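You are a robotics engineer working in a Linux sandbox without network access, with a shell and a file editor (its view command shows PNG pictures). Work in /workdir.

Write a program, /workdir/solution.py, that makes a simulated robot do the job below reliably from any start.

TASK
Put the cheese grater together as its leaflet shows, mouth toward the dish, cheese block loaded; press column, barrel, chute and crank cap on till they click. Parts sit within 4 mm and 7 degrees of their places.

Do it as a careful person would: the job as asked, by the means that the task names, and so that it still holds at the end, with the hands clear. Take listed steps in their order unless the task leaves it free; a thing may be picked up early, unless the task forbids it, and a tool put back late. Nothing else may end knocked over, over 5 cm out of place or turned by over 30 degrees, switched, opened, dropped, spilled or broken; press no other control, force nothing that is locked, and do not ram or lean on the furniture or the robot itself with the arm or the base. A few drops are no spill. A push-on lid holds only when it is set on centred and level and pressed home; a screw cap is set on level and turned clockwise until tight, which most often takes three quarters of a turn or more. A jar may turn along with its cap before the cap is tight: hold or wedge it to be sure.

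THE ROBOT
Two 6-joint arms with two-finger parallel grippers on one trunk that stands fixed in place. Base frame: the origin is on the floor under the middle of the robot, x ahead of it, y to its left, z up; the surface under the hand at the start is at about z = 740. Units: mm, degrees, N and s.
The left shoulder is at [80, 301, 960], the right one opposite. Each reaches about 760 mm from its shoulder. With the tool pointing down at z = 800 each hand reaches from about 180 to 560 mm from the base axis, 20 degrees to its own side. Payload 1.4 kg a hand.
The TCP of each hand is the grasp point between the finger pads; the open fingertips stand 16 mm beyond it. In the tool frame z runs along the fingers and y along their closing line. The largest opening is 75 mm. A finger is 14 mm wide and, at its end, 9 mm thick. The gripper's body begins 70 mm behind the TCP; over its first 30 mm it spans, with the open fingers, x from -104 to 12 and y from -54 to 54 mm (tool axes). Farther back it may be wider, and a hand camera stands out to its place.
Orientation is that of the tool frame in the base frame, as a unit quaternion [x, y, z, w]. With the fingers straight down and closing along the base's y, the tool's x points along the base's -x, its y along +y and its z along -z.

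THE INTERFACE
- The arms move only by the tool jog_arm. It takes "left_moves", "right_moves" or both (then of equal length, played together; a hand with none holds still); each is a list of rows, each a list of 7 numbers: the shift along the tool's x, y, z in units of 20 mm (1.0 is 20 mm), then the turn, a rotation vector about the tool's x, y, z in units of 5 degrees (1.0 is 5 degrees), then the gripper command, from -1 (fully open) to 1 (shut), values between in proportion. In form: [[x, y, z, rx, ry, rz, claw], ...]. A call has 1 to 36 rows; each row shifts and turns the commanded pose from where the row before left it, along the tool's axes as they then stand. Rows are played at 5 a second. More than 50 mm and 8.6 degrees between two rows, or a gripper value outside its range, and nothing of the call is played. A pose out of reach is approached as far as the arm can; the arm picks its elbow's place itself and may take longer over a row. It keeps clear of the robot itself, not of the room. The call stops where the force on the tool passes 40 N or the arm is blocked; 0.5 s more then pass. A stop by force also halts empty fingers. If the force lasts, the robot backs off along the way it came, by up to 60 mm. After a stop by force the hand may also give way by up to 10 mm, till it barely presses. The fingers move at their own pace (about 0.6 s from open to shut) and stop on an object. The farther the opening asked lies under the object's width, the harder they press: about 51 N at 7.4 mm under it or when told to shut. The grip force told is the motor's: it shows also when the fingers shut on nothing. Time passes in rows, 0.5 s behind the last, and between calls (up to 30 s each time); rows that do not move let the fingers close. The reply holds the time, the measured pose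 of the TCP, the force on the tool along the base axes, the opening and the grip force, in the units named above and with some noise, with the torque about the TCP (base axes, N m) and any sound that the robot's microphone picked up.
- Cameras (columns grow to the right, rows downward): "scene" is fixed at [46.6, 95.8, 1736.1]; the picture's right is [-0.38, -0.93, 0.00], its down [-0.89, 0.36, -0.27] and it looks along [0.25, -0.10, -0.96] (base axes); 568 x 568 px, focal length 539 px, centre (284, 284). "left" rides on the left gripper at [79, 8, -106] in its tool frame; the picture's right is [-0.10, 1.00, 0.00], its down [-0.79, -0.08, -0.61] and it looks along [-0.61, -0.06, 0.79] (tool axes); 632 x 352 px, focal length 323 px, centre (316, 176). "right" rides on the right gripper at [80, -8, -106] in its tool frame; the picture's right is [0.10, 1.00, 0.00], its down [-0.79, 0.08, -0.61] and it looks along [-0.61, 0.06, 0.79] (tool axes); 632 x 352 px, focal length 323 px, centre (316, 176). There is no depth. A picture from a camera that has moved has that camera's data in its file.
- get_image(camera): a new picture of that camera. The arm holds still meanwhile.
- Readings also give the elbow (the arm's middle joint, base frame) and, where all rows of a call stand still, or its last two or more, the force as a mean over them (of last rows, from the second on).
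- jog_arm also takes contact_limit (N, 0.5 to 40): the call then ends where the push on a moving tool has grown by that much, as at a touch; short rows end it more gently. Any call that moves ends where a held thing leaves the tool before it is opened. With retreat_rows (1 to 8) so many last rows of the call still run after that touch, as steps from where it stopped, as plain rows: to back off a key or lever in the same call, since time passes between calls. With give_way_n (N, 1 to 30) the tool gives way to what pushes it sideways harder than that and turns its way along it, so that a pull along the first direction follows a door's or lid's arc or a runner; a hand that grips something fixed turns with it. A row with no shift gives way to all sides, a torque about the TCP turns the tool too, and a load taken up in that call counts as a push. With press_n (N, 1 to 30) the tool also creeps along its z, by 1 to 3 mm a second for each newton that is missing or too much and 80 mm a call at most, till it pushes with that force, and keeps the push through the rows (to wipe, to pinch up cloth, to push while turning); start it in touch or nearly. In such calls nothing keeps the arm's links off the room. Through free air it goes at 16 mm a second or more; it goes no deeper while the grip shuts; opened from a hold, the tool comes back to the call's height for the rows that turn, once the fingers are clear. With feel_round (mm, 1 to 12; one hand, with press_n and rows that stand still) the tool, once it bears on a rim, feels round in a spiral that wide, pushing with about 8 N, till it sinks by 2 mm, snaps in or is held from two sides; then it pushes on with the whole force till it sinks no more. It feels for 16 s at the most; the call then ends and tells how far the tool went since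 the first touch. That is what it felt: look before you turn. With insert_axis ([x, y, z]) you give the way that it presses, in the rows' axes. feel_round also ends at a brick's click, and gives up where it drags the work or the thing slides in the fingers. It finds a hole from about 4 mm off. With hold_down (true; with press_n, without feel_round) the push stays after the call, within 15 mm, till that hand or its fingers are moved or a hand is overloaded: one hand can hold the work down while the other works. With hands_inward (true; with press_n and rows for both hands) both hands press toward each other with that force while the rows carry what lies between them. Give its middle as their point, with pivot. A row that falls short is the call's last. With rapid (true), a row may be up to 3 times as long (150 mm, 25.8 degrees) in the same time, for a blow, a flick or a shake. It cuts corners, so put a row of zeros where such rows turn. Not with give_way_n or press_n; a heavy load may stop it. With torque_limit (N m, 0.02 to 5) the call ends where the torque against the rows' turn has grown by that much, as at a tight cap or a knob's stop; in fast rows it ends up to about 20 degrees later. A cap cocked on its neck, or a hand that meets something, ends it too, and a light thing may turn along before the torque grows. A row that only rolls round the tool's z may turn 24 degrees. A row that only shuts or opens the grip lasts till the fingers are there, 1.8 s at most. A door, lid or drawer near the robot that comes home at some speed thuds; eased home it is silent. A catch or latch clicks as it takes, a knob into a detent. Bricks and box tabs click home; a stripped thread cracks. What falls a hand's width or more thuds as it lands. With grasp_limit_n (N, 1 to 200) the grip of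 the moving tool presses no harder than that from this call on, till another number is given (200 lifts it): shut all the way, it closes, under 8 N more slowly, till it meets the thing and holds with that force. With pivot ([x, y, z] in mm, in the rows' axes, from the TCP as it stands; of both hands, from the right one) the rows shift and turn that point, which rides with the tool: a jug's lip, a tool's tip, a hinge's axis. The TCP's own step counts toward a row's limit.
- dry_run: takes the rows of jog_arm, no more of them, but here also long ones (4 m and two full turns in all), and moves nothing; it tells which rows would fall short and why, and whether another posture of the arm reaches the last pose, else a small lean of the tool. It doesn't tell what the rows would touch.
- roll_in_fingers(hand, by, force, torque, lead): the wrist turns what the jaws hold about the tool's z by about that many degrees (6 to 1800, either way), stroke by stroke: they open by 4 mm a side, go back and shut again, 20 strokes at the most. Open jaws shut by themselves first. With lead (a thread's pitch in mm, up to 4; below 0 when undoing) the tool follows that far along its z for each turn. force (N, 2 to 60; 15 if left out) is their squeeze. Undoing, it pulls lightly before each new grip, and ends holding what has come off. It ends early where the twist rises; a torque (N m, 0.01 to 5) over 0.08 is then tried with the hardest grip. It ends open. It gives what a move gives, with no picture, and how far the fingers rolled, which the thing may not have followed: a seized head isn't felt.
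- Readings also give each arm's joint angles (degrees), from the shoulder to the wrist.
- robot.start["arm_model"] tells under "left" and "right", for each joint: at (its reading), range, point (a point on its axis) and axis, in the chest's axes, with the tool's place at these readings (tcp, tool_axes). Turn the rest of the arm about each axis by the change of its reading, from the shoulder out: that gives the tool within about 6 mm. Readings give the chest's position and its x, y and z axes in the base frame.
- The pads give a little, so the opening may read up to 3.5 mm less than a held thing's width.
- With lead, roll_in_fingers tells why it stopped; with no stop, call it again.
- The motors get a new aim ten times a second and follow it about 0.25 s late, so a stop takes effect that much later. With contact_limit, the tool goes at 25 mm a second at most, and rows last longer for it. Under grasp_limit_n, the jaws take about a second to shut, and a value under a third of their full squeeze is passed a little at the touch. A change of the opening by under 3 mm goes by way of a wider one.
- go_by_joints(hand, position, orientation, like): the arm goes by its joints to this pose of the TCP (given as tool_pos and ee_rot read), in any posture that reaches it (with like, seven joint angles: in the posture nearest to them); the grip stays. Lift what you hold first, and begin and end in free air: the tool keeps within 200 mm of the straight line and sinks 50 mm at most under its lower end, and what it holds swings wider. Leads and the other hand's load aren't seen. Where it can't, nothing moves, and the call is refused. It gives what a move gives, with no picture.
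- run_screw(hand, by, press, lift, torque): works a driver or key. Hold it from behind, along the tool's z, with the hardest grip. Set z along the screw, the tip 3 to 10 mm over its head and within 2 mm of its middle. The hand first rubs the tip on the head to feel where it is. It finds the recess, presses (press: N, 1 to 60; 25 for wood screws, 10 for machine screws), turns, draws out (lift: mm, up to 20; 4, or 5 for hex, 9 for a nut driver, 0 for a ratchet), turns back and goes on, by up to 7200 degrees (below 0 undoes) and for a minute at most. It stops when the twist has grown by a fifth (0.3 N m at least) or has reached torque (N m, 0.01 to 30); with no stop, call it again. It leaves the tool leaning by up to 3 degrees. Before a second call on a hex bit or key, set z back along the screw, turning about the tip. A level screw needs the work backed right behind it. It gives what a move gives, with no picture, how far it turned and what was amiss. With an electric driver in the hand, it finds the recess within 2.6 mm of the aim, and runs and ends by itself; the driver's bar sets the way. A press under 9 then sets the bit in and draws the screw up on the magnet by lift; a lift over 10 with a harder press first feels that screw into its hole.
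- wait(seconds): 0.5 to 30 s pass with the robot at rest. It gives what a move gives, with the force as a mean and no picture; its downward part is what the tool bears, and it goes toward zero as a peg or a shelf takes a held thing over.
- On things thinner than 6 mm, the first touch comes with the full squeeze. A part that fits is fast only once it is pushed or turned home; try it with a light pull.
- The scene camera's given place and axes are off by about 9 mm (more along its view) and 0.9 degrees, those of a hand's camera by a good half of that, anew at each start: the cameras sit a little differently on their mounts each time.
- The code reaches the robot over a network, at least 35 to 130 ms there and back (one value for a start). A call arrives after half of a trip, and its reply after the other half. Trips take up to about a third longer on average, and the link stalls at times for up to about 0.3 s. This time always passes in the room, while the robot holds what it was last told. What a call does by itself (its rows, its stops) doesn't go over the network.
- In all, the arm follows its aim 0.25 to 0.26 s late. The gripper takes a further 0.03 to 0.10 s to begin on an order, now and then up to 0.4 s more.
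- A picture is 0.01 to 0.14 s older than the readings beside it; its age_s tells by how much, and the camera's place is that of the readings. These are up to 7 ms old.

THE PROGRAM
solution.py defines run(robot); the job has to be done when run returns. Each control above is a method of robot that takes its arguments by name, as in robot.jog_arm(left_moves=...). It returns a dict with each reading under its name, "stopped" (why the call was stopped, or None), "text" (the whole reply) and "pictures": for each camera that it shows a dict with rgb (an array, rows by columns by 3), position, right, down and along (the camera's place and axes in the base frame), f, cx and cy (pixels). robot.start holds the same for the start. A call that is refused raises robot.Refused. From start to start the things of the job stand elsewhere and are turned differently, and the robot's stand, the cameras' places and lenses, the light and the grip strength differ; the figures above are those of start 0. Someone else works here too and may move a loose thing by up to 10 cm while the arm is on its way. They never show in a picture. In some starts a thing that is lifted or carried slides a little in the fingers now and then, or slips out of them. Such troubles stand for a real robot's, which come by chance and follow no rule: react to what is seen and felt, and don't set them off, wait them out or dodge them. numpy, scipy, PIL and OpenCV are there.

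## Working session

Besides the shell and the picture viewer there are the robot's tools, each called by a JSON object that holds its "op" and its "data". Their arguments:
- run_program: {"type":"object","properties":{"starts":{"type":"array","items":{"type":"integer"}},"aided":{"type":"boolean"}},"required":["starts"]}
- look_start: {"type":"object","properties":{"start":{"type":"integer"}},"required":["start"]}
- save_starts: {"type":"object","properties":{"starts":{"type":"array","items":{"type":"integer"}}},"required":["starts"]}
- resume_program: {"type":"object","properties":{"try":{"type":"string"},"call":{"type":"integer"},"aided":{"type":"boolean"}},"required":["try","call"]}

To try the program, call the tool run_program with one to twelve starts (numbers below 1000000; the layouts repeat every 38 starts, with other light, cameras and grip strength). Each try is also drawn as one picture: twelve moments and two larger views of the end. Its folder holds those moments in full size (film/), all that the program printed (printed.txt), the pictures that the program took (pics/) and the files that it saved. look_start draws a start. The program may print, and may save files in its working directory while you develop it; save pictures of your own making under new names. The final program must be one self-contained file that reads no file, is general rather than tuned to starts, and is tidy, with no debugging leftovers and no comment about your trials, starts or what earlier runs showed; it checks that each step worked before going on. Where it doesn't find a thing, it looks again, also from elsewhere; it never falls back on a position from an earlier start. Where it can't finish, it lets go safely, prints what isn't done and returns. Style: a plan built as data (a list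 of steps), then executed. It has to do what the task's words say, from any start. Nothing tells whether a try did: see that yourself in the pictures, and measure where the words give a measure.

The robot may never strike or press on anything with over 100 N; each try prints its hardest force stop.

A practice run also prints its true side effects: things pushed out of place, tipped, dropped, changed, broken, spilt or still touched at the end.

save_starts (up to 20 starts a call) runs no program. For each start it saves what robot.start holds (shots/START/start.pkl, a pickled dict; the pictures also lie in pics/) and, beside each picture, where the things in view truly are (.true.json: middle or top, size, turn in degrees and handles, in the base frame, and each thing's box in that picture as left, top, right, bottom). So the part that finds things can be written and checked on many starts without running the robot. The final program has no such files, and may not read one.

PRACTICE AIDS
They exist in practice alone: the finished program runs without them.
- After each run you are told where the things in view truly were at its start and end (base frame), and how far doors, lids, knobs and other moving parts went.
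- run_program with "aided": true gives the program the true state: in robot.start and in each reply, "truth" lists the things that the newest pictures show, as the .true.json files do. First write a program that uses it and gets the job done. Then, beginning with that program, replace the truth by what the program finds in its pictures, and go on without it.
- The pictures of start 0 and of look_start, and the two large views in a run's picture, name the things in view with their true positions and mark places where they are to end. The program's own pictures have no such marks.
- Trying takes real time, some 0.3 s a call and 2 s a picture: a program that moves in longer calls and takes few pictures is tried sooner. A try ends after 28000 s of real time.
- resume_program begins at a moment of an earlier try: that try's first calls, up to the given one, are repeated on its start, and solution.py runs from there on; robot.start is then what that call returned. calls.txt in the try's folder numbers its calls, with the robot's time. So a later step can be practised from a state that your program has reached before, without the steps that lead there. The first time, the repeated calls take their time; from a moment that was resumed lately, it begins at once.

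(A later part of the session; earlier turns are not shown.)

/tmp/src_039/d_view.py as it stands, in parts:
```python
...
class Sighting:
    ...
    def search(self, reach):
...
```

```bash
cd /workdir; cat dev/sm.sh; W=230 dev/sm.sh 039_start340 'SETBACK\|STEP\|CHOOSE\|PRESS\|SEATED\|STAND' | head -70
```

```text
#!/bin/bash
# sm.sh RUNDIR [pattern]: compact, de-duplicated summary
grep "${2:-SETBACK\|CHOOSE\|SEATED\|STAND\|MOVED\|PRESS [m]\|CRASH}" runs/$1/log.txt | sed 's/truth@.*z \[[0-9., ]*\]//; s/<run_path>.Setback://; s/\.0\([], ]\)/\1/g; s/ tilt 0//; s/  */ /g; s/ [0-9]*s\]/]/' | cut -c1-${W:-150} | awk '{k=$0; sub(/^\[[0-9]*\]/,"",k); if(!s[k]++) print}'
[0] STEP find the parts clicks 0-0/0
[47] STEP move the parts over which the grater would grow clicks 0-0/0
[47] CHOOSE column [567. 268.5 740. ] yaw 36 take 29 end 37 direct 29 stops 1 score 30
[83] STEP put the dish in its place ROOM 529 589 -262 [1310, 5402] clicks 0-0/0
[83] CHOOSE dish [362.1 392.2 740. ] yaw -3 take 37 end 37 direct 37 stops 1 score 37
[109] SETBACK world < hover < fit < attempt :: the foot is not where it was
[121] SETBACK step_to < creep < line_up < attempt :: the left hand met something
[287] SETBACK find_parts < attempt :: not found: dish
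[339] STEP stand up the parts that have toppled clicks 0-0/0
[339] CHOOSE dish [257.9 100.4 763.9] yaw 0 tilt 75 take 28 end 37 direct 28 stops 1 score 29
[343] SETBACK seize < pick < shift_part < stand_up < attempt :: the dish is not seen where it was
[583] CHOOSE dish [771. 490.5 761.9] yaw 133 tilt 68 take -inf end 37 direct -inf stops 1 score -inf
[583] SETBACK choose_drag < rake < stand_up < attempt :: no way was found to take the dish
[583] STEP put the dish in its place ROOM 530 600 -262 [23506, 52902] clicks 0-0/0
[583] SETBACK choose_drag < rake < fetch < fit < attempt :: no way was found to take the dish
[584] STEP end ROOM 530 600 -262 [23506, 52902] clicks 0-0/0
```

View /workdir/runs/039_start340/film.png

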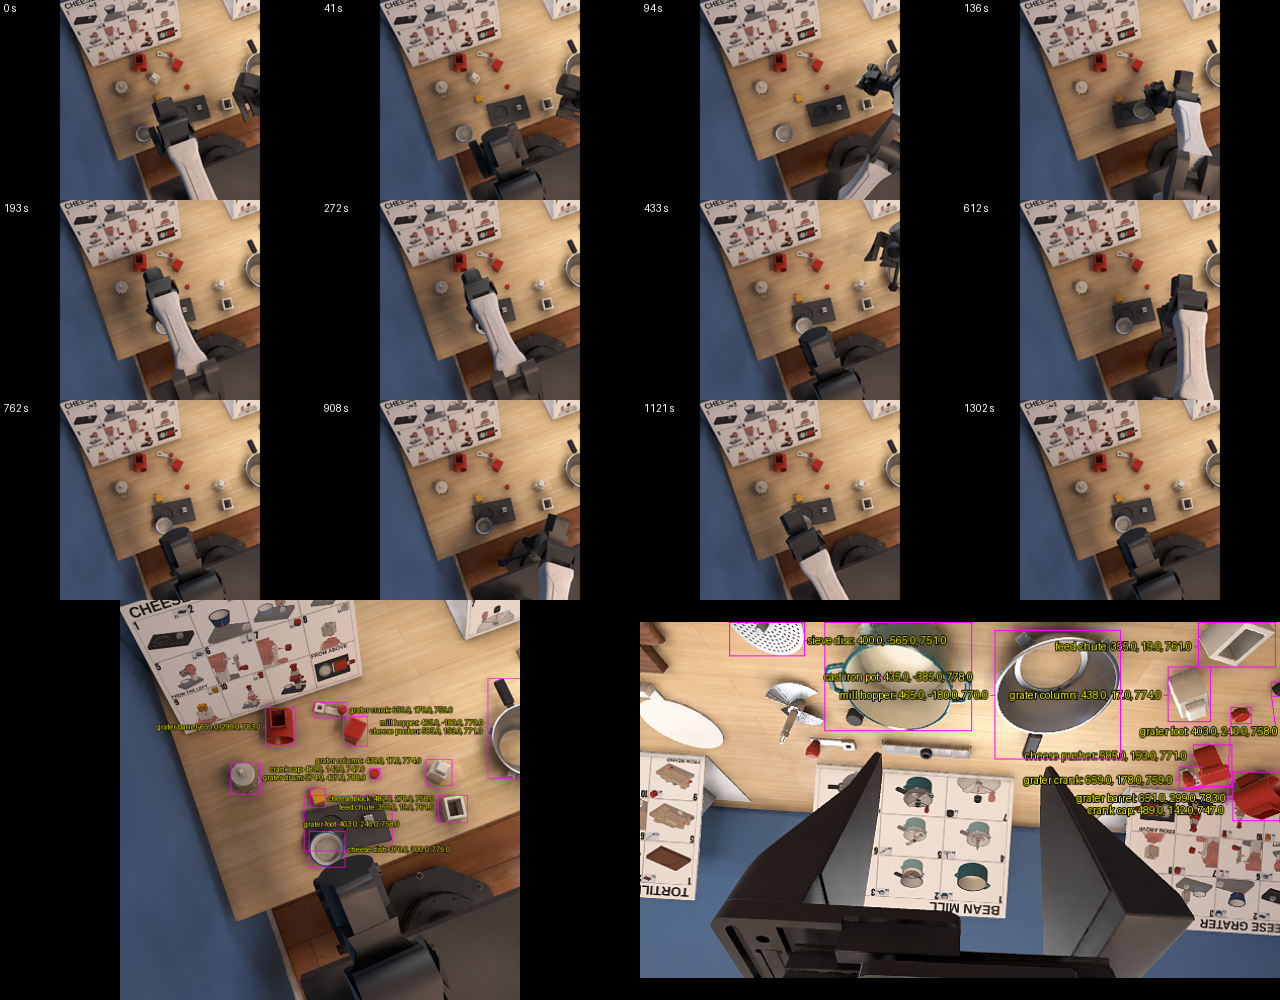

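```bash
cd /workdir; cat src/f_scene.py; sed -n 120,196p src/e_belief.py; sed -n 175,273p src/d_view.py
```

```text
# ---------------------------------------------------------------- the scene

ROLLS = np.arange(-45, 45, 2.0)


class Scene:
    """Keeps track of the parts in the pictures of the hands' cameras."""

    def __init__(self):
        self.belief, self.shapes = Belief(), catalogue()
        self.parts = {name: Part(self.belief, name, self.shapes[name]) for name in LOOKS}

    def known(self):
        return [part for part in self.parts.values() if part.known()]

    def study(self, view, camera, seek=()):
        """Brings the belief up to date with one picture; gives the matches of the parts that it shows."""
        def others(part, riders=()):
            seen = inv(camera.world())
            return [(other.shape, seen @ other.world()) for other in self.known() if other not in (part, *riders)] + view.screens

        def extent(part):
            return len(Sighting(view, part.shape, inv(camera.world()) @ part.world(), reach=0).points)

        matches = {}
        for part in filter(Part.known, sorted(filter(extent, self.known()), key=extent, reverse=True)):
            match = best_match(view, part.shape, *self.belief.doubt(camera, part), others(part))
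            if match is None or match.count < (12 if part.bearer else 20):
                continue
            coloured = colours_fit(view, part, match.seen_at, others(part), (DARK,))[0] > 0.6
            DOUBT(part, match, colours_fit(view, part, match.seen_at, others(part), (DARK,))[0])  # dev
            bare_hub = part.name == "cap" and isinstance(part.bearer, Part) and view.share(RED, part.shape, match.seen_at) < 0.25
            if match.support > part.support + (-0.1 if coloured else 0.15) and match.surprise < 30 and not bare_hub:
                self.belief.learn(camera, part, match.seen_at, *match.evidence())
                part.sightings, part.misses, matches[part.name] = part.sightings + 1, 0, match
            elif match.sighting.share > 0.6 or part.bearer and match.count > 100 and match.support < 0.42:
                part.misses += 1
                gone = part.name != "hopper" and (part.misses > 1 or match.support < 0.3)
                if part.bearer is None and (gone or part.sightings < 2):
                    part.lose()
                elif isinstance(part.bearer, Part) and part.misses < 5:
                    self.belief.forget(part.slot, spread(1, 1, 1, 1.5, 1.5, 1), 1.0)
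        for part in self.parts.values():
            riders = [other for other in self.parts.values() if other is not part and other.on(part) is not None]
            if part.local is None or part.name in seek:
                to_beat = matches[part.name].support + 0.04 if part.name in matches else 0
                match = self.find(view, camera, part, riders, others(part, riders), to_beat)
                if match:
                    matches[part.name] = match
            if part.name in matches and part.may_be_over():
                self.check_end(view, part, inv(camera.world()) @ part.world(), others(part))
            if part.name in matches and part.name in ("foot", "barrel") and part.bearer is None and not riders:
                self.check_turn(view, part, matches[part.name].seen_at, others(part))
        return matches

    @staticmethod
    def check_turn(view, part, seen_at, others):
        """Turns a part end for end in the belief if the last pictures bear that out better."""
        now, turned = (Sighting(view, part.shape, at, others, 3).support(at) for at in (seen_at, seen_at @ spin(Z, 180)))
        part.lead = min(part.lead + now - turned, 0.5)
        if part.lead < -0.05:
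            LOG("TURNED", None, part.name, part.lead)  # dev
            part.roll(180)
            part.lead *= -1

    @staticmethod
    def check_end(view, part, seen_at, others):
        """Turns a part over in the belief if the end that the camera sees has a socket and should not, or the other way."""
        under = seen_at[:3, 2] @ seen_at[:3, 3] > 0
        end_at = seen_at if under else seen_at @ part.over
        pixels = view.project(apply(end_at, SOCKETS[part.name]))
        shown = (view.free(pixels) & (view.at(view.silhouette(others), pixels) == 0)).all(0)
        if shown.mean() > 0.7 and end_at[:3, 2] @ end_at[:3, 3] > 0.0025 * np.sum(end_at[:3, 3] ** 2):
            contrast = np.percentile(np.abs(np.subtract(*view.at(view.logs[..., 0], pixels[:, shown]))), 85)
            LOG("end", None, part.name, round(float(contrast), 2), bool(under))  # dev
            if contrast < 0.1 if under else contrast > 0.2:
                part.turn_over()

    def square_scores(self, view, camera):
        """How well a picture bears out the edges of the drum's square, at each of ROLLS."""
        seen = inv(camera.world())
        others = [(part.shape, seen @ part.world()) for part in self.known()]
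        nudges = np.c_[grid((-0.4, 0, 0.4), (-0.4, 0, 0.4)), np.zeros(9)]
        scores = np.zeros(len(ROLLS))
        for k, seen_at in enumerate(seen @ self.parts["drum"].world() @ spin(Z, ROLLS)):
            sighting = Sighting(view, self.shapes["square"], seen_at, others, reach=0)
            if len(sighting.points) < 15:
                return 0 * scores
            strength = view.strength(view.project(apply(seen_at, sighting.points) + nudges[:, None]), sighting.normals)
            scores[k] = (strength / (strength + 0.04)).mean(1).max()
        return scores - np.median(scores)

    def find(self, view, camera, part, riders, others, to_beat):
        """Searches the whole picture for a part that is on the table, with the parts that it bears."""
        def allowed(spots):
            return np.abs(spots[:, 1] + 228) < 108 if part.name == "hopper" else spots[:, 1] > -300

        trial, best = Part(self.belief, part.name, part.shape), None
        if riders:
            trial.shape = Shape.joined([(each.shape, each.on(part)) for each in (part, *riders)])
            trial.colours, trial.support = (DARK, PALE, BLUE, RED), 0.55
        for there in (there for rest in part.rests for there in candidates(view, camera.world(), trial, rest, others, allowed)):
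            trial.lay(there, 5, 6)
            expected, doubt = self.belief.doubt(camera, trial)
            match = Match(view, trial.shape, expected, doubt, expected, others)
            own, alike, wood = colours_fit(view, trial, match.seen_at, others)
            whole = match.sighting.share > (0.5 if part.name == "hopper" else 0.65)
            sound = whole and match.support > trial.support and own > 0.7 and alike < 0.35 and wood > 0.3
            DEBUG(part.name, there, match, own, alike, wood, sound)  # dev
            if sound and (best is None or match.support > best[0].support):
                best = match, there
        self.belief.dismiss(trial)
        if best and best[0].support > to_beat:
            match, there = best
            reverse, was = there[:3, 2] @ part.lay_at[:3, 2] < -0.3, part.local
            part.lay(there, 10, 10)
            self.belief.learn(camera, part, match.seen_at, *match.evidence())
            if reverse and part.may_be_over():
                part.turn_over()
            if was is not None:
                part.roll(part.period * np.rint(yaw_of(inv(part.local) @ was) / part.period))
            part.sightings, part.misses = 1, 0
            return match

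    def on(self, base):
        """Its pose on a part that bears it, or on itself; None if that one does not."""
        if self is base:
            return HERE
        below = self.bearer.on(base) if isinstance(self.bearer, Part) else None
        return None if below is None else below @ self.local

    def lay(self, there, distance, angle):
        """Puts it on the table, with doubt about its place and its turn."""
        into = adjoint(pose(rotation=there[:3, :3].T))
        tilt, self.lay_at, self.lead = 0.1 if abs(there[2, 2]) > 0.99 else 2.0, there, 0
        self.put(None, there, into @ spread(distance, distance, 0.5 * tilt + 0.05, tilt, tilt, angle) @ into.T)


class Linkage:
    """Where a TCP truly is: the joints' readings, with the arm's stand, zeros, sag and play put right."""

    STAND, ZEROS, SAG, PLAY = (slice(k, k + 6) for k in (0, 6, 12, 18))
    USUAL = np.r_[0, 0, -1, 0, -0.65, 0, np.zeros(6), 0, 0.045, 0.03, 0.37, 0.22, 0, np.zeros(6)]
    SPREADS = np.array([[10, 5, 3, 0.4, 0.6, 0.3], [0.6, 0.7, 0.7, 2.5, 2, 2.2],
                        [0.01, 0.05, 0.05, 0.22, 0.22, 0.01], [0.1, 0.1, 0.1, 0.2, 0.2, 0.2]]).ravel()
    LINK_WEIGHTS = ((1, (0, 0, 132), 14.4), (2, (-30, 0, 122), 9.6), (3, (0, 0, 37), 4.6), (5, (0, 0, 56), 9.8))

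    def __init__(self, belief, side):
        self.belief, self.side = belief, side
        self.errors, self.q, self.load = self.USUAL.copy(), np.zeros(6), np.zeros(6)
        self.slot = belief.enrol(self, self.SPREADS)
        self.nudge(0)

    def nudge(self, step):
        self.errors += step
        self.stand = pose(shoulder(self.side)) @ from_step(self.errors[self.STAND]) @ pose(-shoulder(self.side))
        self.frames = self.frames_at(self.q)

    def moved_to(self, q):
        kept = np.exp(-np.abs(q - self.q).max() / 8)
        self.errors[self.PLAY] *= kept
        doubt = spread(*self.SPREADS[self.PLAY]) * (1 - kept ** 2)
        self.belief.forget(slice(self.slot.stop - 6, self.slot.stop), doubt, kept)
        self.q, self.load = q, self.load_at(q)
        self.nudge(0)

    def load_at(self, q):
        """The torque of the arm's own weight about each joint, N m."""
        frames = np.array(linkage(self.side, q))
        axes = np.einsum("kij,kj->ki", frames[:6, :3, :3], joint_axes(self.side))
        torques = np.zeros(6)
        for link, middle, weight in self.LINK_WEIGHTS:
            levers = apply(frames[link], middle) - frames[:link + 1, :3, 3]
            torques[:link + 1] += np.sum(np.cross(Z, levers) * axes[:link + 1], 1) * weight / 1000
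        return torques

    def bend(self, load):
        return self.errors[self.ZEROS] + self.errors[self.SAG] * load + self.errors[self.PLAY]

    def frames_at(self, q):
        return [self.stand @ frame for frame in linkage(self.side, q + self.bend(self.load))]

    def joints_at(self, T):
        """About what the joints read when the TCP truly is at T."""
        return joints_for(self.side, inv(self.stand) @ T) - self.bend(self.load)

    def reading_at(self, T):
        """What the TCP reads when it truly is at T."""
        q = self.joints_at(T)
        return linkage(self.side, q + self.bend(self.load) - self.bend(self.load_at(q)))[-1]

    def world(self):
        return self.frames[-1]

    def rates(self):
        into = inv(self.world())
        joints = np.array([adjoint(into @ frame)[:, 3:] @ axis for frame, axis in zip(self.frames, joint_axes(self.side))]).T
        rates = np.zeros((6, len(self.belief.cov)))
        rates[:, self.slot] = np.c_[adjoint(into @ pose(shoulder(self.side))), joints, joints * self.load, joints]
        return rates

    def __init__(self, view, shape, expected, doubt, guess, others):
        self.seen_at, prior = guess, inv(doubt)
        for reach, blur in self.STAGES:
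            self.sighting = Sighting(view, shape, self.seen_at, others, reach)
            for _ in range(4):
                rates, miss, weight = self.sighting.equations(self.seen_at, blur)
                weighted = rates.T * weight / (3 * blur ** 2)
                self.information, self.pull = weighted @ rates, weighted @ miss
                off = to_step(inv(expected) @ self.seen_at)
                step = np.linalg.solve(prior + self.information, self.pull - prior @ off)
                self.seen_at = self.seen_at @ from_step(step)
                self.pull = self.pull - self.information @ step
        self.count = len(self.sighting.points)
        self.support = self.sighting.support(self.seen_at)
        self.surprise = off @ prior @ off
        self.merit = self.count * (self.support - 0.3) - self.surprise

    def evidence(self):
        """Information and pull, less what the shape's own small errors leave open."""
        ray = inv(self.seen_at)[:3, 3]
        errors = block_diag(0.12 ** 2 * np.eye(3) + 0.004 ** 2 * np.outer(ray, ray), 0.15 ** 2 * np.eye(3))
        damping = inv(np.eye(6) + self.information @ errors)
        return damping @ self.information, damping @ self.pull


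def guesses(view, shape, expected, doubt, others, count=3):
    """The poses that the edges favour, on a grid along the directions of most doubt, each with its merit."""
    sighting = Sighting(view, shape, expected, others, reach=0, most=90)
    if len(sighting.points) < 10:
        return []
    root = np.linalg.cholesky(doubt)
    _, spreads, axes = np.linalg.svd(sighting.equations(expected, 1.0)[0] @ root / np.sqrt(len(sighting.points)), False)
    spacing = max(1.5, (np.prod(6 * spreads[:4] + 1) / 6000) ** (1 / 3))
    ranges = [np.arange(-(3 * s // spacing), 3 * s // spacing + 1) * spacing / s for s in spreads[:4] + 1e-9]
    sigmas = grid(*ranges)
    sigmas = sigmas[norm(sigmas, axis=1) < 3.5]
    poses = expected @ from_step(sigmas @ axes[:4] @ root.T)
    merits = view.edginess(apply(poses, sighting.points), sighting) - 0.5 * np.sum(sigmas ** 2, 1)
    found = []
    while len(found) < count and merits.max() > -np.inf:
        best = merits.argmax()
        found.append((merits[best], poses[best]))
        merits[norm((sigmas - sigmas[best]) * spreads[:4], axis=1) < 4] = -np.inf
    return found


def best_match(view, shape, expected, doubt, others):
    found = guesses(view, shape, expected, doubt, others)
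    matches = [Match(view, shape, expected, doubt, guess, others) for merit, guess in found if merit >= 0.8 * found[0][0]]
    return max(matches, key=lambda match: match.merit, default=None)


def colours_fit(view, part, seen_at, others, shades=()):
    """The shares of the part's colours and these shades inside its outline, and of its main colour and of wood round it."""
    inside = view.silhouette([(part.shape, seen_at)])
    free = (view.blocked == 0) & (view.silhouette(others) == 0)
    within = view.colours[free & (grown(1 - inside, 2) == 0)]
    around = view.colours[free & (grown(inside, 6) > grown(inside, 2))]
    if min(len(within), len(around)) < 20:
        return 1.0, 0.0, 1.0
    return np.isin(within, part.colours + part.shades + shades).mean(), np.mean(around == part.colours[0]), np.mean(around == WOOD)


def on_level(view, camera, pixels, height):
    """Where the rays through these pixels meet a level plane."""
    rays = view.ray(pixels) @ camera[:3, :3].T
    return camera[:3, 3] + rays * (height - camera[2, 3]) / np.minimum(rays[:, 2:], -1e-3)


def candidates(view, camera, part, rest, others, allowed):
    """Poses on the table, best first, where the part's mark has its colour and its edges are borne out."""
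    *mark, radius = part.mark if rest is HERE else np.multiply(part.mark, (1, 1, 0.6, 0.5))
    mark, seen = apply(rest, mark), inv(camera)
    scale = view.f / max(camera[2, 3] - TABLE, 140)
    times = int(np.clip(np.rint(part.shape.radius * scale / 36), 1, 3))
    small = view.shrunk(times)
    coloured = np.isin(view.colours, part.colours) & (view.silhouette(others) == 0) & (view.blocked == 0)
    pixels = grid(*(np.arange(0, size, 1.5 * times) for size in view.size))
    pixels = pixels[view.at(cv2.blur(coloured.astype(np.float32), (int(3 * radius * scale) + 3,) * 2), pixels) > 0.12]
    spots = on_level(view, camera, pixels, TABLE + mark[2])
    ring = apply(spin(Z, np.arange(0, 360, 30)), X)
    spots = spots[allowed(spots) & (norm(spots - camera[:3, 3], axis=1) < 750)]
    spots = spots[view.at(coloured, view.project(apply(seen, spots[:, None] + radius * ring))).mean(1) > 0.55]
    around = view.project(apply(seen, spots[:, None] - Z * mark[2] + (part.shape.radius + 6) * ring))
    spots = spots[(view.at(view.colours, around) == WOOD).mean(1) > 0.35]
    found = []
    while len(spots):
        near = norm(spots - spots[0], axis=1) < 50 * times
        group, spots, tries = spots[near], spots[~near], []
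        middle = group.mean(0)
        for yaw in np.arange(0, part.period if rest is HERE else 360, 7.5):
            there = pose(middle) @ spin(Z, yaw) @ pose(-mark) @ rest
            sighting = Sighting(small, part.shape, seen @ there, reach=0, most=60, whole=True)
            places = apply(seen @ there, sighting.points) + ((group - middle) @ seen[:3, :3].T)[:, None]
            merits = small.edginess(places, sighting) / (len(sighting.points) + 1)
            tries.append((merits.max(), pose(group[merits.argmax()] - middle) @ there))
        found += sorted(tries, key=lambda entry: -entry[0])[:4]
    return [there for merit, there in sorted(found, key=lambda entry: -entry[0])[:7] if merit > 0.41 - 0.06 * times]
```

```bash
cd /workdir; sed -n '/^\[10[0-9] /,/^\[13[0-9] /p' runs/039_start340/log.txt | cut -c1-250 | head -60; echo; grep -n -i 'stopped\|force on' runs/039_start321/log.txt | cut -c1-300 | head; grep -c . runs/039_start321/log.txt; for s in 320 321 332 334 323 312 349 326 329 337 313; do echo == $s; W=170 dev/sm.sh 039_start$s 'SETBACK\|MOVED\|PRESS m\|CRASH\|STEP end' ; done
```

```text
[100 132s] LOOK l dish:0.71/205/12 drum:0.59/183/2 | miss [] lost []
[100 132s]    held [  20.9   22.6   32.9  105.1 -115.8  -52.1]
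[101 136s]  jog l 13 sum [  72.6  -99.4 -156.6   34.3  -16.6   44.1] at [398.5 190.3 863.5] F [-0.6  1.  -0.4] gap 5.6  
[102 137s]  jog l 1 sum [0. 0. 0. 0. 0. 0.] at [398.6 190.1 863.6] F [-0.8  1.7 -1.9] gap 5.6  
[103 137s] LOOK l drum:0.74/20/2 crank:0.74/84/0 dish:0.64/206/4 pusher:0.77/200/4 barrel:0.85/34/0 cap:0.78/93/1 | miss [] lost []
[103 137s]    held [  21.    22.2   31.8  105.4 -116.2  -51.7]
[104 140s]  jog l 6 sum [ 25.8 -17.2  35.6   1.3   0.4  -0.3] at [402.2 186.2 817.1] F [-2.6 -0.5  0.9] gap 5.6  
[105 140s]  jog l 1 sum [0. 0. 0. 0. 0. 0.] at [402.6 186.1 817.1] F [-0.4  0.6  0.5] gap 5.6  
[106 140s] LOOK l drum:0.58/190/0 dish:0.68/205/1 pusher:0.86/185/1 cap:0.73/92/1 barrel:0.70/37/0 | miss [] lost [] crank(s0.75 n81 u0 c0.52 v0.40)
[106 140s]    held [  21.3   22.2   31.2  105.5 -116.2  -51.6]
[107 147s]  jog r 24 sum [-260.6  202.8  306.5   -6.8  -51.  -116.2] at [348.1  16.7 863.1] F [-0.6  0.5  2.4] gap 75.0  
[108 147s]  jog r 1 sum [0. 0. 0. 0. 0. 0.] at [348.1  16.7 863.1] F [ 0.3 -1.3  2.3] gap 75.0  
[109 147s] LOOK r drum:0.70/308/1 dish:0.81/136/4 chute:0.86/237/3 cheese:0.83/117/0 | miss [] lost ['foot'] foot(s0.17 n238 u16 c0.48 v0.96)
[109 147s] SETBACK world < hover < fit < attempt :: <run_path>.Setback: the foot is not where it was
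[110 154s]  jog r 24 sum [ 265.3 -175.2 -319.2    6.9   50.5  115.9] at [ 253.6 -295.5 1074.9] F [-1.7  1.2 -2. ] gap 75.0  
[111 155s]  jog l 1 sum [0. 0. 0. 0. 0. 0.] at [402.6 186.  816.5] F [-0.8 -0.3 -0.5] gap 5.6  
[112 155s] LOOK l drum:0.60/191/1 dish:0.67/207/0 pusher:0.84/185/6 cap:0.76/92/1 barrel:0.73/37/0 | miss [] lost ['foot'] crank(s0.72 n81 u0 c0.54 v0.40)
[112 155s]    held [  21.1   22.3   31.4  105.7 -116.3  -51.4]
[113 160s]  jog l 14 sum [-41.3  73.3  64.9 -38.6  18.7 -50.3] at [399.2 297.1 814. ] F [-5.   1.4  0.9] gap 5.6  
[114 160s]  jog l 1 sum [0. 0. 0. 0. 0. 0.] at [399.1 297.  814. ] F [-4.2  1.9 -0.9] gap 5.6  
[115 160s] LOOK l drum:0.61/313/2 dish:0.65/204/0 cheese:0.72/117/4 | miss [] lost ['foot']
[115 160s]    held [  21.7   22.2   31.2  105.  -115.8  -52. ]
[116 162s]  jog l 2 sum [ 8.7 -5.3 12.1  0.2  0.  -0.6] at [399.4 296.5 800.5] F [-0.2  0.3  0.4] gap 5.6  
[116 162s]   step l miss [-0.5 -0.2  0.2] 0.3 lag [-0.   0.1  0.2 -0.5 -0.6  0.6]
[117 163s]  jog l 3 sum [ 8.4 -2.1 10.8 -0.4 -0.1 -0. ] at [396.4 296.8 788.8] F [ 0.2 -1.2  7.5] gap 5.6  
[117 163s]   step l miss [ 1.2 -0.1 -1.8] 0.6 lag [-0.1  0.3  0.1 -0.8 -0.6  0.7]
[118 164s]  jog l 3 sum [ 6.5 -4.  12.   0.1 -2.   0.2] at [394.7 298.4 785. ] F [ 4.1 -8.2 26.1] gap 5.7  
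[118 164s]   step l miss [  1.7  -2.5 -11.7] 1.8 lag [-0.2  1.4  0.4 -2.6 -0.8  1. ]
[119 165s]  jog l 2 sum [-4.1  3.3 -4.2 -0.2 -0.5  0.9] at [394.4 298.4 786.3] F [ 5.5 -6.  18.8] gap 5.7  
[120 166s]  jog l 2 sum [-3.1  3.1 -3.5 -0.2 -0.4  0.7] at [393.3 300.2 788.2] F [ 5.  -3.5 13. ] gap 5.7  
[121 167s]  jog l 2 sum [-4.   2.7 -1.9  0.  -0.8  0.5] at [393.2 300.5 788.7] F [-1.6 -1.6  5.1] gap 5.7  
[121 167s] SETBACK step_to < creep < line_up < attempt :: <run_path>.Setback: the left hand met something
[122 168s]  jog l 2 sum [ 4.6 -6.3 -1.7  0.2  2.9 -2.4] at [393.8 300.8 788.6] F [-0.2 -1.4  6.1] gap 5.7  
[122 168s]   slide l short 18.5 left 19.1 push 0.0 res 6.1 side [ 2.7 -4.5  0. ] F [-0.2 -1.4  6.1] lag [ 0.1  0.2 -0.3 -1.1 -1.4  1.1]
[123 169s]  jog l 2 sum [-0.   1.5 -1.1  0.2 -0.   0.1] at [393.5 300.6 788.8] F [ 4.2 -2.5  5.6] gap 5.7  
[123 169s]   slide l short 18.6 left 19.1 push 0.0 res 5.6 side [ 2.9 -4.2  0. ] F [ 4.2 -2.5  5.6] lag [ 0.2 -0.2  0.1 -1.2 -1.4  0.9]
[124 170s]  jog l 2 sum [-2.6  2.3  1.2 -0.5 -0.8  0.7] at [393.3 301.1 789. ] F [-1.6 -0.9  4.5] gap 5.7  
[125 171s]  jog l 2 sum [-2.4  2.   1.2 -0.3 -0.6  0.4] at [392.9 301.3 788.8] F [ 5.2 -1.4  5. ] gap 5.7  
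[126 173s]  jog l 3 sum [0. 0. 0. 0. 0. 0.] at [391.4 301.5 788.1] F [-0.3  0.   1. ] gap 23.6  
[127 174s]  jog l 3 sum [  0.2   3.  -19.3  -0.4   0.1   0.1] at [393.3 292.1 799.8] F [ 1.1  1.4 -1.2] gap 23.6  
[127 174s]   step l miss [ 2.  -2.   2.1] 0.5 lag [ 0.3 -0.3 -0.7  0.9 -0.6  1. ]
[128 175s]  jog l 4 sum [ -0.3  -1.4 -21.7   0.4   0.1  -0.4] at [398.5 279.  816.2] F [-1.5  0.7 -0.8] gap 23.6  
[128 175s]   step l miss [ 0.7 -0.3 -0.4] 0.3 lag [ 0.  -0.2  0.   0.3 -0.7  0.4]
[129 176s]  jog l 3 sum [  0.9  -0.5 -17.8   0.    0.1   0.1] at [403.9 265.7 832.2] F [-4.4  2.5 -0.1] gap 23.6  
[129 176s]   step l miss [-0.8  1.7 -2.6] 0.3 lag [-0.2  0.2  0.4 -0.2 -0.6 -0. ]
[130 177s]  jog l 1 sum [0. 0. 0. 0. 0. 0.] at [403.7 265.7 832.3] F [-4.2  2.2  0.7] gap 23.6  

367:[231 298s]  jog l 3 sum [0. 0. 0. 0. 0. 0.] at [472.5 322.9 792.7] F [-0.6  0.6  1.2] gap 56.2 {'grasp_limit_n': 200} stopped in row 1 (left hand): the force on the tool passed its limit at 40 N (the readings are from after the stop); the commanded pose is now the measured one
368:[231 298s]    text: stops so far: 1, the hardest at 40 N | stopped in row 1 (left hand): the force on the tool passed its limit at 40 N (the readings are from after the stop); the commanded pose is now the measured one
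3181
== 320
[85] MOVED foot 81 [491, 142, 758] 180 -> 85 [579, 133, 758] 179
[85] SETBACK seize < move_foot < attempt :: the foot is not seen where it was
[618] MOVED drum 599 [532, 96, 861] -12 -> 618 [531, 83, 861] -3 tilt 90
[1059] MOVED drum 999 [532, 86, 861] 178 -> 1059 [532, 80, 862] -83 tilt 94
[1059] MOVED crank 999 [535, 39, 836] 15 -> 1059 [529, 35, 833] 96 tilt 94
[1059] MOVED barrel 999 [532, 90, 857] -88 -> 1059 [532, 84, 858] -94 tilt 4
[1059] MOVED chute 999 [533, 86, 915] -89 -> 1059 [534, 76, 915] -96 tilt 4
[1112] MOVED barrel 1079 [532, 84, 858] -94 -> 1112 [531, 90, 856] -92 tilt 1
[1277] STEP end ROOM 426 701 -359 [1902, 28792] clicks 7-3/4
== 321
[436] MOVED drum 432 [318, 11, 788] -68 -> 436 [345, -33, 788] -69
[436] SETBACK seize < pick < fetch < fit < attempt :: the drum is not seen where it was
[720] MOVED drum 701 [395, 151, 861] -142 -> 720 [391, 160, 861] -151 tilt 91
[1287] STEP end ROOM 438 652 -357 [5749, 23866] clicks 5-1/4
== 332
[471] MOVED drum 454 [344, 15, 860] -23 -> 471 [340, 5, 860] -26 tilt 90
[977] STEP end ROOM 423 629 -367 [4527, 29481] clicks 4-0/4
== 334
[553] MOVED drum 540 [299, 29, 860] 14 -> 553 [301, 23, 860] 14 tilt 90
[959] STEP end ROOM 428 584 -362 [6816, 30064] clicks 4-0/4
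== 323
[465] MOVED cap 445 [505, 10, 747] -110 -> 465 [477, -61, 747] -108
[621] MOVED drum 603 [433, 134, 860] -156 -> 621 [437, 124, 860] -157 tilt 90
[1086] STEP end ROOM 439 705 -352 [3812, 17579] clicks 4-0/4
== 312
[504] MOVED drum 487 [402, 72, 860] -122 -> 504 [409, 64, 860] 35 tilt 90
[804] PRESS missed cap left 9.8 [-2.1 -0.9 8.8 0.2 0.1 -0.4] F [ 9.1 -2. -3.2] clicks 2 0
[841] PRESS missed cap left 9.8 [-2.6 0.3 9.6 -0.1 -0.3 0.2] F [ 2.9 -2.2 -3.1] clicks 2 0
[913] SETBACK complete < fit < attempt :: the cap did not click
[1338] STEP end ROOM 425 665 -363 [8685, 23248] clicks 4-0/4
== 349
[137] MOVED chute 132 [442, 0, 761] -54 -> 137 [480, -58, 761] -60
[437] MOVED drum 413 [466, 125, 860] 3 -> 437 [467, 114, 860] 2 tilt 90
[451] SETBACK seize < pick < shift_part < set_aside < make_room < fetch :: the chute is not seen where it was
[676] PRESS missed cap left 9.3 [-1.3 -0.9 7.7 0.2 -0.2 0.1] F [ 3.3 -3.6 -2.9] clicks 2 0
[710] PRESS missed cap left 9.2 [-2.9 1.4 7.4 0.4 -0.3 0.1] F [ 2.8 -3.4 -5. ] clicks 2 0
[749] PRESS missed cap left 8.9 [-0.9 -3.5 7.8 0.1 -0.3 -0.1] F [ 4.1 -2.2 -4.2] clicks 2 0
[780] PRESS missed cap left 9.5 [-3. -0.4 7.8 -0.3 -0.4 -0.4] F [ 2.2 -3. 0.3] clicks 2 0
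[836] PRESS missed cap left 9.9 [-2.7 -1.3 8.1 0.1 -0.2 -0.3] F [ 0. -4.4 -3.5] clicks 2 0
[838] SETBACK engage < fit < attempt :: the cap did not go in
[1016] PRESS missed chute left 6.7 [-0. 0.4 6.7 -0.3 0.3 -0.7] F [-4.9 1.9 2.2] clicks 3 0
[1238] STEP end ROOM 477 744 -311 [3285, 19818] clicks 4-0/4
== 326
[93] MOVED foot 89 [338, 111, 758] 104 -> 93 [304, 157, 758] 105
[116] SETBACK hover < fit < attempt :: the grater is not where it was
[565] MOVED drum 549 [310, 143, 860] -166 -> 565 [307, 155, 860] -165 tilt 90
[939] STEP end ROOM 465 624 -322 [3037, 27146] clicks 4-0/4
== 329
[633] MOVED drum 613 [359, 122, 860] -174 -> 633 [358, 134, 860] -174 tilt 90
[955] PRESS missed chute left 5.3 [ 1.3 0.9 5. 0.3 0.2 -0.4] F [ 0.4 -1. 4.5] clicks 3 0
[1031] MOVED cheese 1000 [626, 106, 758] 15 -> 1031 [593, 107, 758] 13
[1156] STEP end ROOM 429 632 -362 [2459, 28306] clicks 4-0/4
== 337
[541] MOVED drum 526 [394, 173, 860] 22 -> 541 [392, 179, 860] 22 tilt 90
[967] STEP end ROOM 481 717 -310 [4415, 26525] clicks 4-0/4
== 313
[602] MOVED drum 586 [394, 98, 860] 0 -> 602 [394, 108, 860] 0 tilt 89
[1060] STEP end ROOM 429 693 -363 [3960, 18656] clicks 4-0/4
```

```bash
cd /workdir; for s in 349 312; do echo == $s; sed -n '/STEP put the cap/,/STEP put the chute/p' runs/039_start$s/log.txt | grep 'PRESS\|SETBACK\|CHOOSE\|SEATED\|backing\|heard' | sed 's/truth@[0-9]*//' | cut -c1-210; done
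```

```text
== 349
[603 815s] CHOOSE cap [426.3 -77.4 739.9] yaw -10 tilt 0  [429.0, -82.0, 747.0] yaw 80.0 tilt 0 z [740.0, 755.0] take 34 end 32 direct 23 stops 1 score 24
[631 858s] backing [30.4]
[653 883s] PRESS lined cap left 11.8 [-0.2  0.3 11.8  0.3 -0.1  0.2] F [ 0.7  0.1 -0.4] clicks 2 0
[658 888s] PRESS touched cap left 9.9 [ 0.8  0.8  8.3  0.1 -0.4 -0.1] F [-0.9 -7.8  2.5] clicks 2 0
[676 905s] PRESS missed cap left 9.3 [-1.3 -0.9  7.7  0.2 -0.2  0.1] F [ 3.3 -3.6 -2.9] clicks 2 0
[686 914s] PRESS lined cap left 12.4 [-0.9  2.5 11.4  0.  -0.   0.2] F [ 1.8  0.6 -1.2] clicks 2 0
[692 920s] PRESS touched cap left 8.8 [ 0.3  3.4  7.4  0.3 -0.4 -0. ] F [ 2.5 -3.6 -2.3] clicks 2 0
[710 938s] PRESS missed cap left 9.2 [-2.9  1.4  7.4  0.4 -0.3  0.1] F [ 2.8 -3.4 -5. ] clicks 2 0
[725 952s] PRESS lined cap left 12.5 [ 0.9 -1.7 12.  -0.2 -0.1  0.2] F [-0.1 -1.3 -0.7] clicks 2 0
[731 957s] PRESS touched cap left 9.9 [ 1.4 -0.7  8.   0.4 -0.2 -0. ] F [-2.8 -7.9  4. ] clicks 2 0
[749 974s] PRESS missed cap left 8.9 [-0.9 -3.5  7.8  0.1 -0.3 -0.1] F [ 4.1 -2.2 -4.2] clicks 2 0
[757 982s] PRESS lined cap left 12.1 [-2.1  3.2 11.3 -0.2 -0.1  0.1] F [-2.  -1.4  1. ] clicks 2 0
[762 987s] PRESS touched cap left 9.3 [-1.5  5.6  6.8  0.1 -0.2  0.1] F [-3.4 -8.8  1.2] clicks 2 0
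[780 1004s] PRESS missed cap left 9.5 [-3.  -0.4  7.8 -0.3 -0.4 -0.4] F [ 2.2 -3.   0.3] clicks 2 0
[794 1017s] PRESS lined cap left 12.6 [-0.6  1.  11.8  0.  -0.1  0.1] F [2.  0.3 0.2] clicks 2 0
[800 1022s] PRESS touched cap left 10.0 [ 0.8  2.9  7.5  0.4 -0.2  0.3] F [-2.2 -9.1  3.9] clicks 2 0
[836 1057s] PRESS missed cap left 9.9 [-2.7 -1.3  8.1  0.1 -0.2 -0.3] F [ 0.  -4.4 -3.5] clicks 2 0
[838 1059s] SETBACK engage < fit < attempt :: <run_path>.Setback: the cap did not go in
[872 1106s] CHOOSE cap [407.1  47.8 739.9] yaw 80 tilt 0  [410.0, 44.0, 747.0] yaw 171.0 tilt 0 z [740.0, 755.0] take 33 end 32 direct 30 stops 1 score 30
[899 1146s] backing [29.6]
[921 1172s] PRESS lined cap left 12.3 [ 0.6 -0.2 12.3 -0.1  0.  -0.1] F [ 1.8  1.3 -0.7] clicks 2 0
[925 1176s] PRESS touched cap left 4.2 [ 0.7  0.8  4.   0.2  0.1 -0.3] F [-4.2 -3.7  1.2] clicks 2 0
[931 1182s] PRESS engaged cap left 1.1 [ 0.9  0.5 -0.9  0.2 -0.  -0.5] F [-5.8 -9.3  4.9] clicks 2 0
[935 1185s]    text: heard: snap
[938 1188s] PRESS finished cap left 1.3 [ 1.7  0.5 -1.3  0.3 -0.  -0.6] F [-4.2 -4.1  0.8] clicks 3 0
[938 1188s] PRESS relaxed cap left 1.3 [ 1.7  0.5 -1.3  0.3 -0.  -0.6] F [-4.2 -4.1  0.8] clicks 3 0
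[946 1196s] SEATED cap True True [ 0.   0.4 -0.8  1.7  0.3 -0. ]  [471.0, 68.0, 861.0] yaw -175.0 tilt 90 z [847.0, 875.0] | truth@946 [468.0, 115.0, 860.0] yaw 5.0 tilt 90 z [830.0, 891.0]
== 312
[721 939s] CHOOSE cap [ 370.3 -162.4  739.8] yaw -0 tilt 0  [364.0, -166.0, 747.0] yaw 140.0 tilt 0 z [740.0, 755.0] take 35 end 31 direct 28 stops 1 score 28
[751 979s] backing [30.5]
[781 1013s] PRESS lined cap left 11.5 [-0.3  0.5 11.4 -0.2 -0.1  0. ] F [4.  1.  0.1] clicks 2 0
[786 1018s] PRESS touched cap left 9.9 [ 1.2 -0.6  9.2 -0.2 -0.5 -0.4] F [ 6.6 -3.3  0.3] clicks 2 0
[804 1035s] PRESS missed cap left 9.8 [-2.1 -0.9  8.8  0.2  0.1 -0.4] F [ 9.1 -2.  -3.2] clicks 2 0
[818 1048s] PRESS lined cap left 11.5 [-1.5  3.  11.5  0.1 -0.   0. ] F [0.5 0.1 0.6] clicks 2 0
[823 1053s] PRESS touched cap left 9.8 [-0.5  1.   9.1 -0.1 -0.6  0. ] F [ 8.4 -2.  -1.1] clicks 2 0
[841 1071s] PRESS missed cap left 9.8 [-2.6  0.3  9.6 -0.1 -0.3  0.2] F [ 2.9 -2.2 -3.1] clicks 2 0
[856 1085s] PRESS lined cap left 11.9 [ 0.6 -0.4 12.   0.3  0.  -0.2] F [-2.7 -1.   0.2] clicks 2 0
[861 1090s] PRESS touched cap left 3.8 [ 1.1 -3.8  3.8 -0.2 -0.2 -0.3] F [-2.4 -2.2 -3.5] clicks 2 0
[869 1097s] PRESS engaged cap left 0.8 [ 1.6 -6.6  0.3  0.2 -0.2 -0.2] F [ 8.  -1.7 -1. ] clicks 2 0
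[913 1141s] PRESS finished cap left -5.1 [  9.4 -23.7  -5.   -1.2  -1.4   0.5] F [4.4 0.9 0.7] clicks 2 0
[913 1141s] PRESS relaxed cap left -5.1 [  9.4 -23.7  -5.   -1.2  -1.4   0.5] F [4.4 0.9 0.7] clicks 2 0
[913 1141s] SETBACK complete < fit < attempt :: <run_path>.Setback: the cap did not click
[976 1221s] CHOOSE cap [439.  -14.3 739.9] yaw 80 tilt 0  [434.0, -17.0, 747.0] yaw -137.0 tilt 0 z [740.0, 755.0] take 29 end 22 direct 12 stops 6 score 13
[976 1221s] CHOOSE cap [439.  -14.3 739.9] yaw 80 tilt 0  [434.0, -17.0, 747.0] yaw -137.0 tilt 0 z [740.0, 755.0] take 29 end 22 direct 12 stops 6 score 13
[1002 1257s] backing [29.]
[1030 1288s] PRESS lined cap left 11.9 [-0.3 -0.5 11.9  0.1  0.3  0.1] F [-0.1 -1.  -0.6] clicks 2 0
[1035 1294s] PRESS touched cap left 3.9 [-0.4  0.   3.9  0.2  0.7 -0.1] F [ 7.1  1.7 -0.3] clicks 2 0
[1040 1298s] PRESS engaged cap left 0.5 [-0.3 -0.8  0.1  0.3  0.3 -0.4] F [ 0.5 -5.6  0.5] clicks 2 0
[1045 1303s]    text: heard: snap
[1049 1307s] PRESS finished cap left 1.2 [-0.4  0.  -0.1  0.4  0.5  0.2] F [ 1.5 -0.1 -0.7] clicks 3 0
[1049 1307s] PRESS relaxed cap left 1.2 [-0.4  0.  -0.1  0.4  0.5  0.2] F [ 1.5 -0.1 -0.7] clicks 3 0
[1057 1316s] SEATED cap True True [-0.7 -0.4  1.5  0.6 -2.1 -0. ]  [438.0, 26.0, 860.0] yaw 37.0 tilt 91 z [845.0, 875.0] | truth@1057 [409.0, 63.0, 860.0] yaw 32.0 tilt 91 z [830.0, 891.0]
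```

```bash
cd /workdir; cat > /tmp/sd.py <<'E'
import glob,re
v=[]
for f in sorted(glob.glob('runs/03[5679]_*/log.txt')):
    last=None;press=False;met=False
    for l in open(f):
        if ' slide ' in l:
            m=re.search(r'short (-?[\d.]+)',l); last=float(m[1]); 
        elif 'PRESS' in l or 'backing' in l or 'DRAG' in l: last=None; press=True
        elif 'CHOOSE' in l: press=False; last=None
        elif 'sum [0. 0. 0. 0. 0. 0.]' in l and ' 3 sum' in l and last is not None and not press:
            v.append((last,f,l[:12])); last=None
import numpy as np
a=np.array([x[0] for x in v]); print(len(a),np.percentile(a,[1,10,50,90,97,99])); print([x for x in v if x[0]>5])
E
python /tmp/sd.py
```

```text
263 [-2.9   -1.8   -0.6    0.6    1.928  8.866]
[(21.5, 'runs/035_start243/log.txt', '[477 624s]  '), (51.6, 'runs/037_start272/log.txt', '[437 601s]  '), (18.6, 'runs/039_start340/log.txt', '[126 173s]  ')]
```

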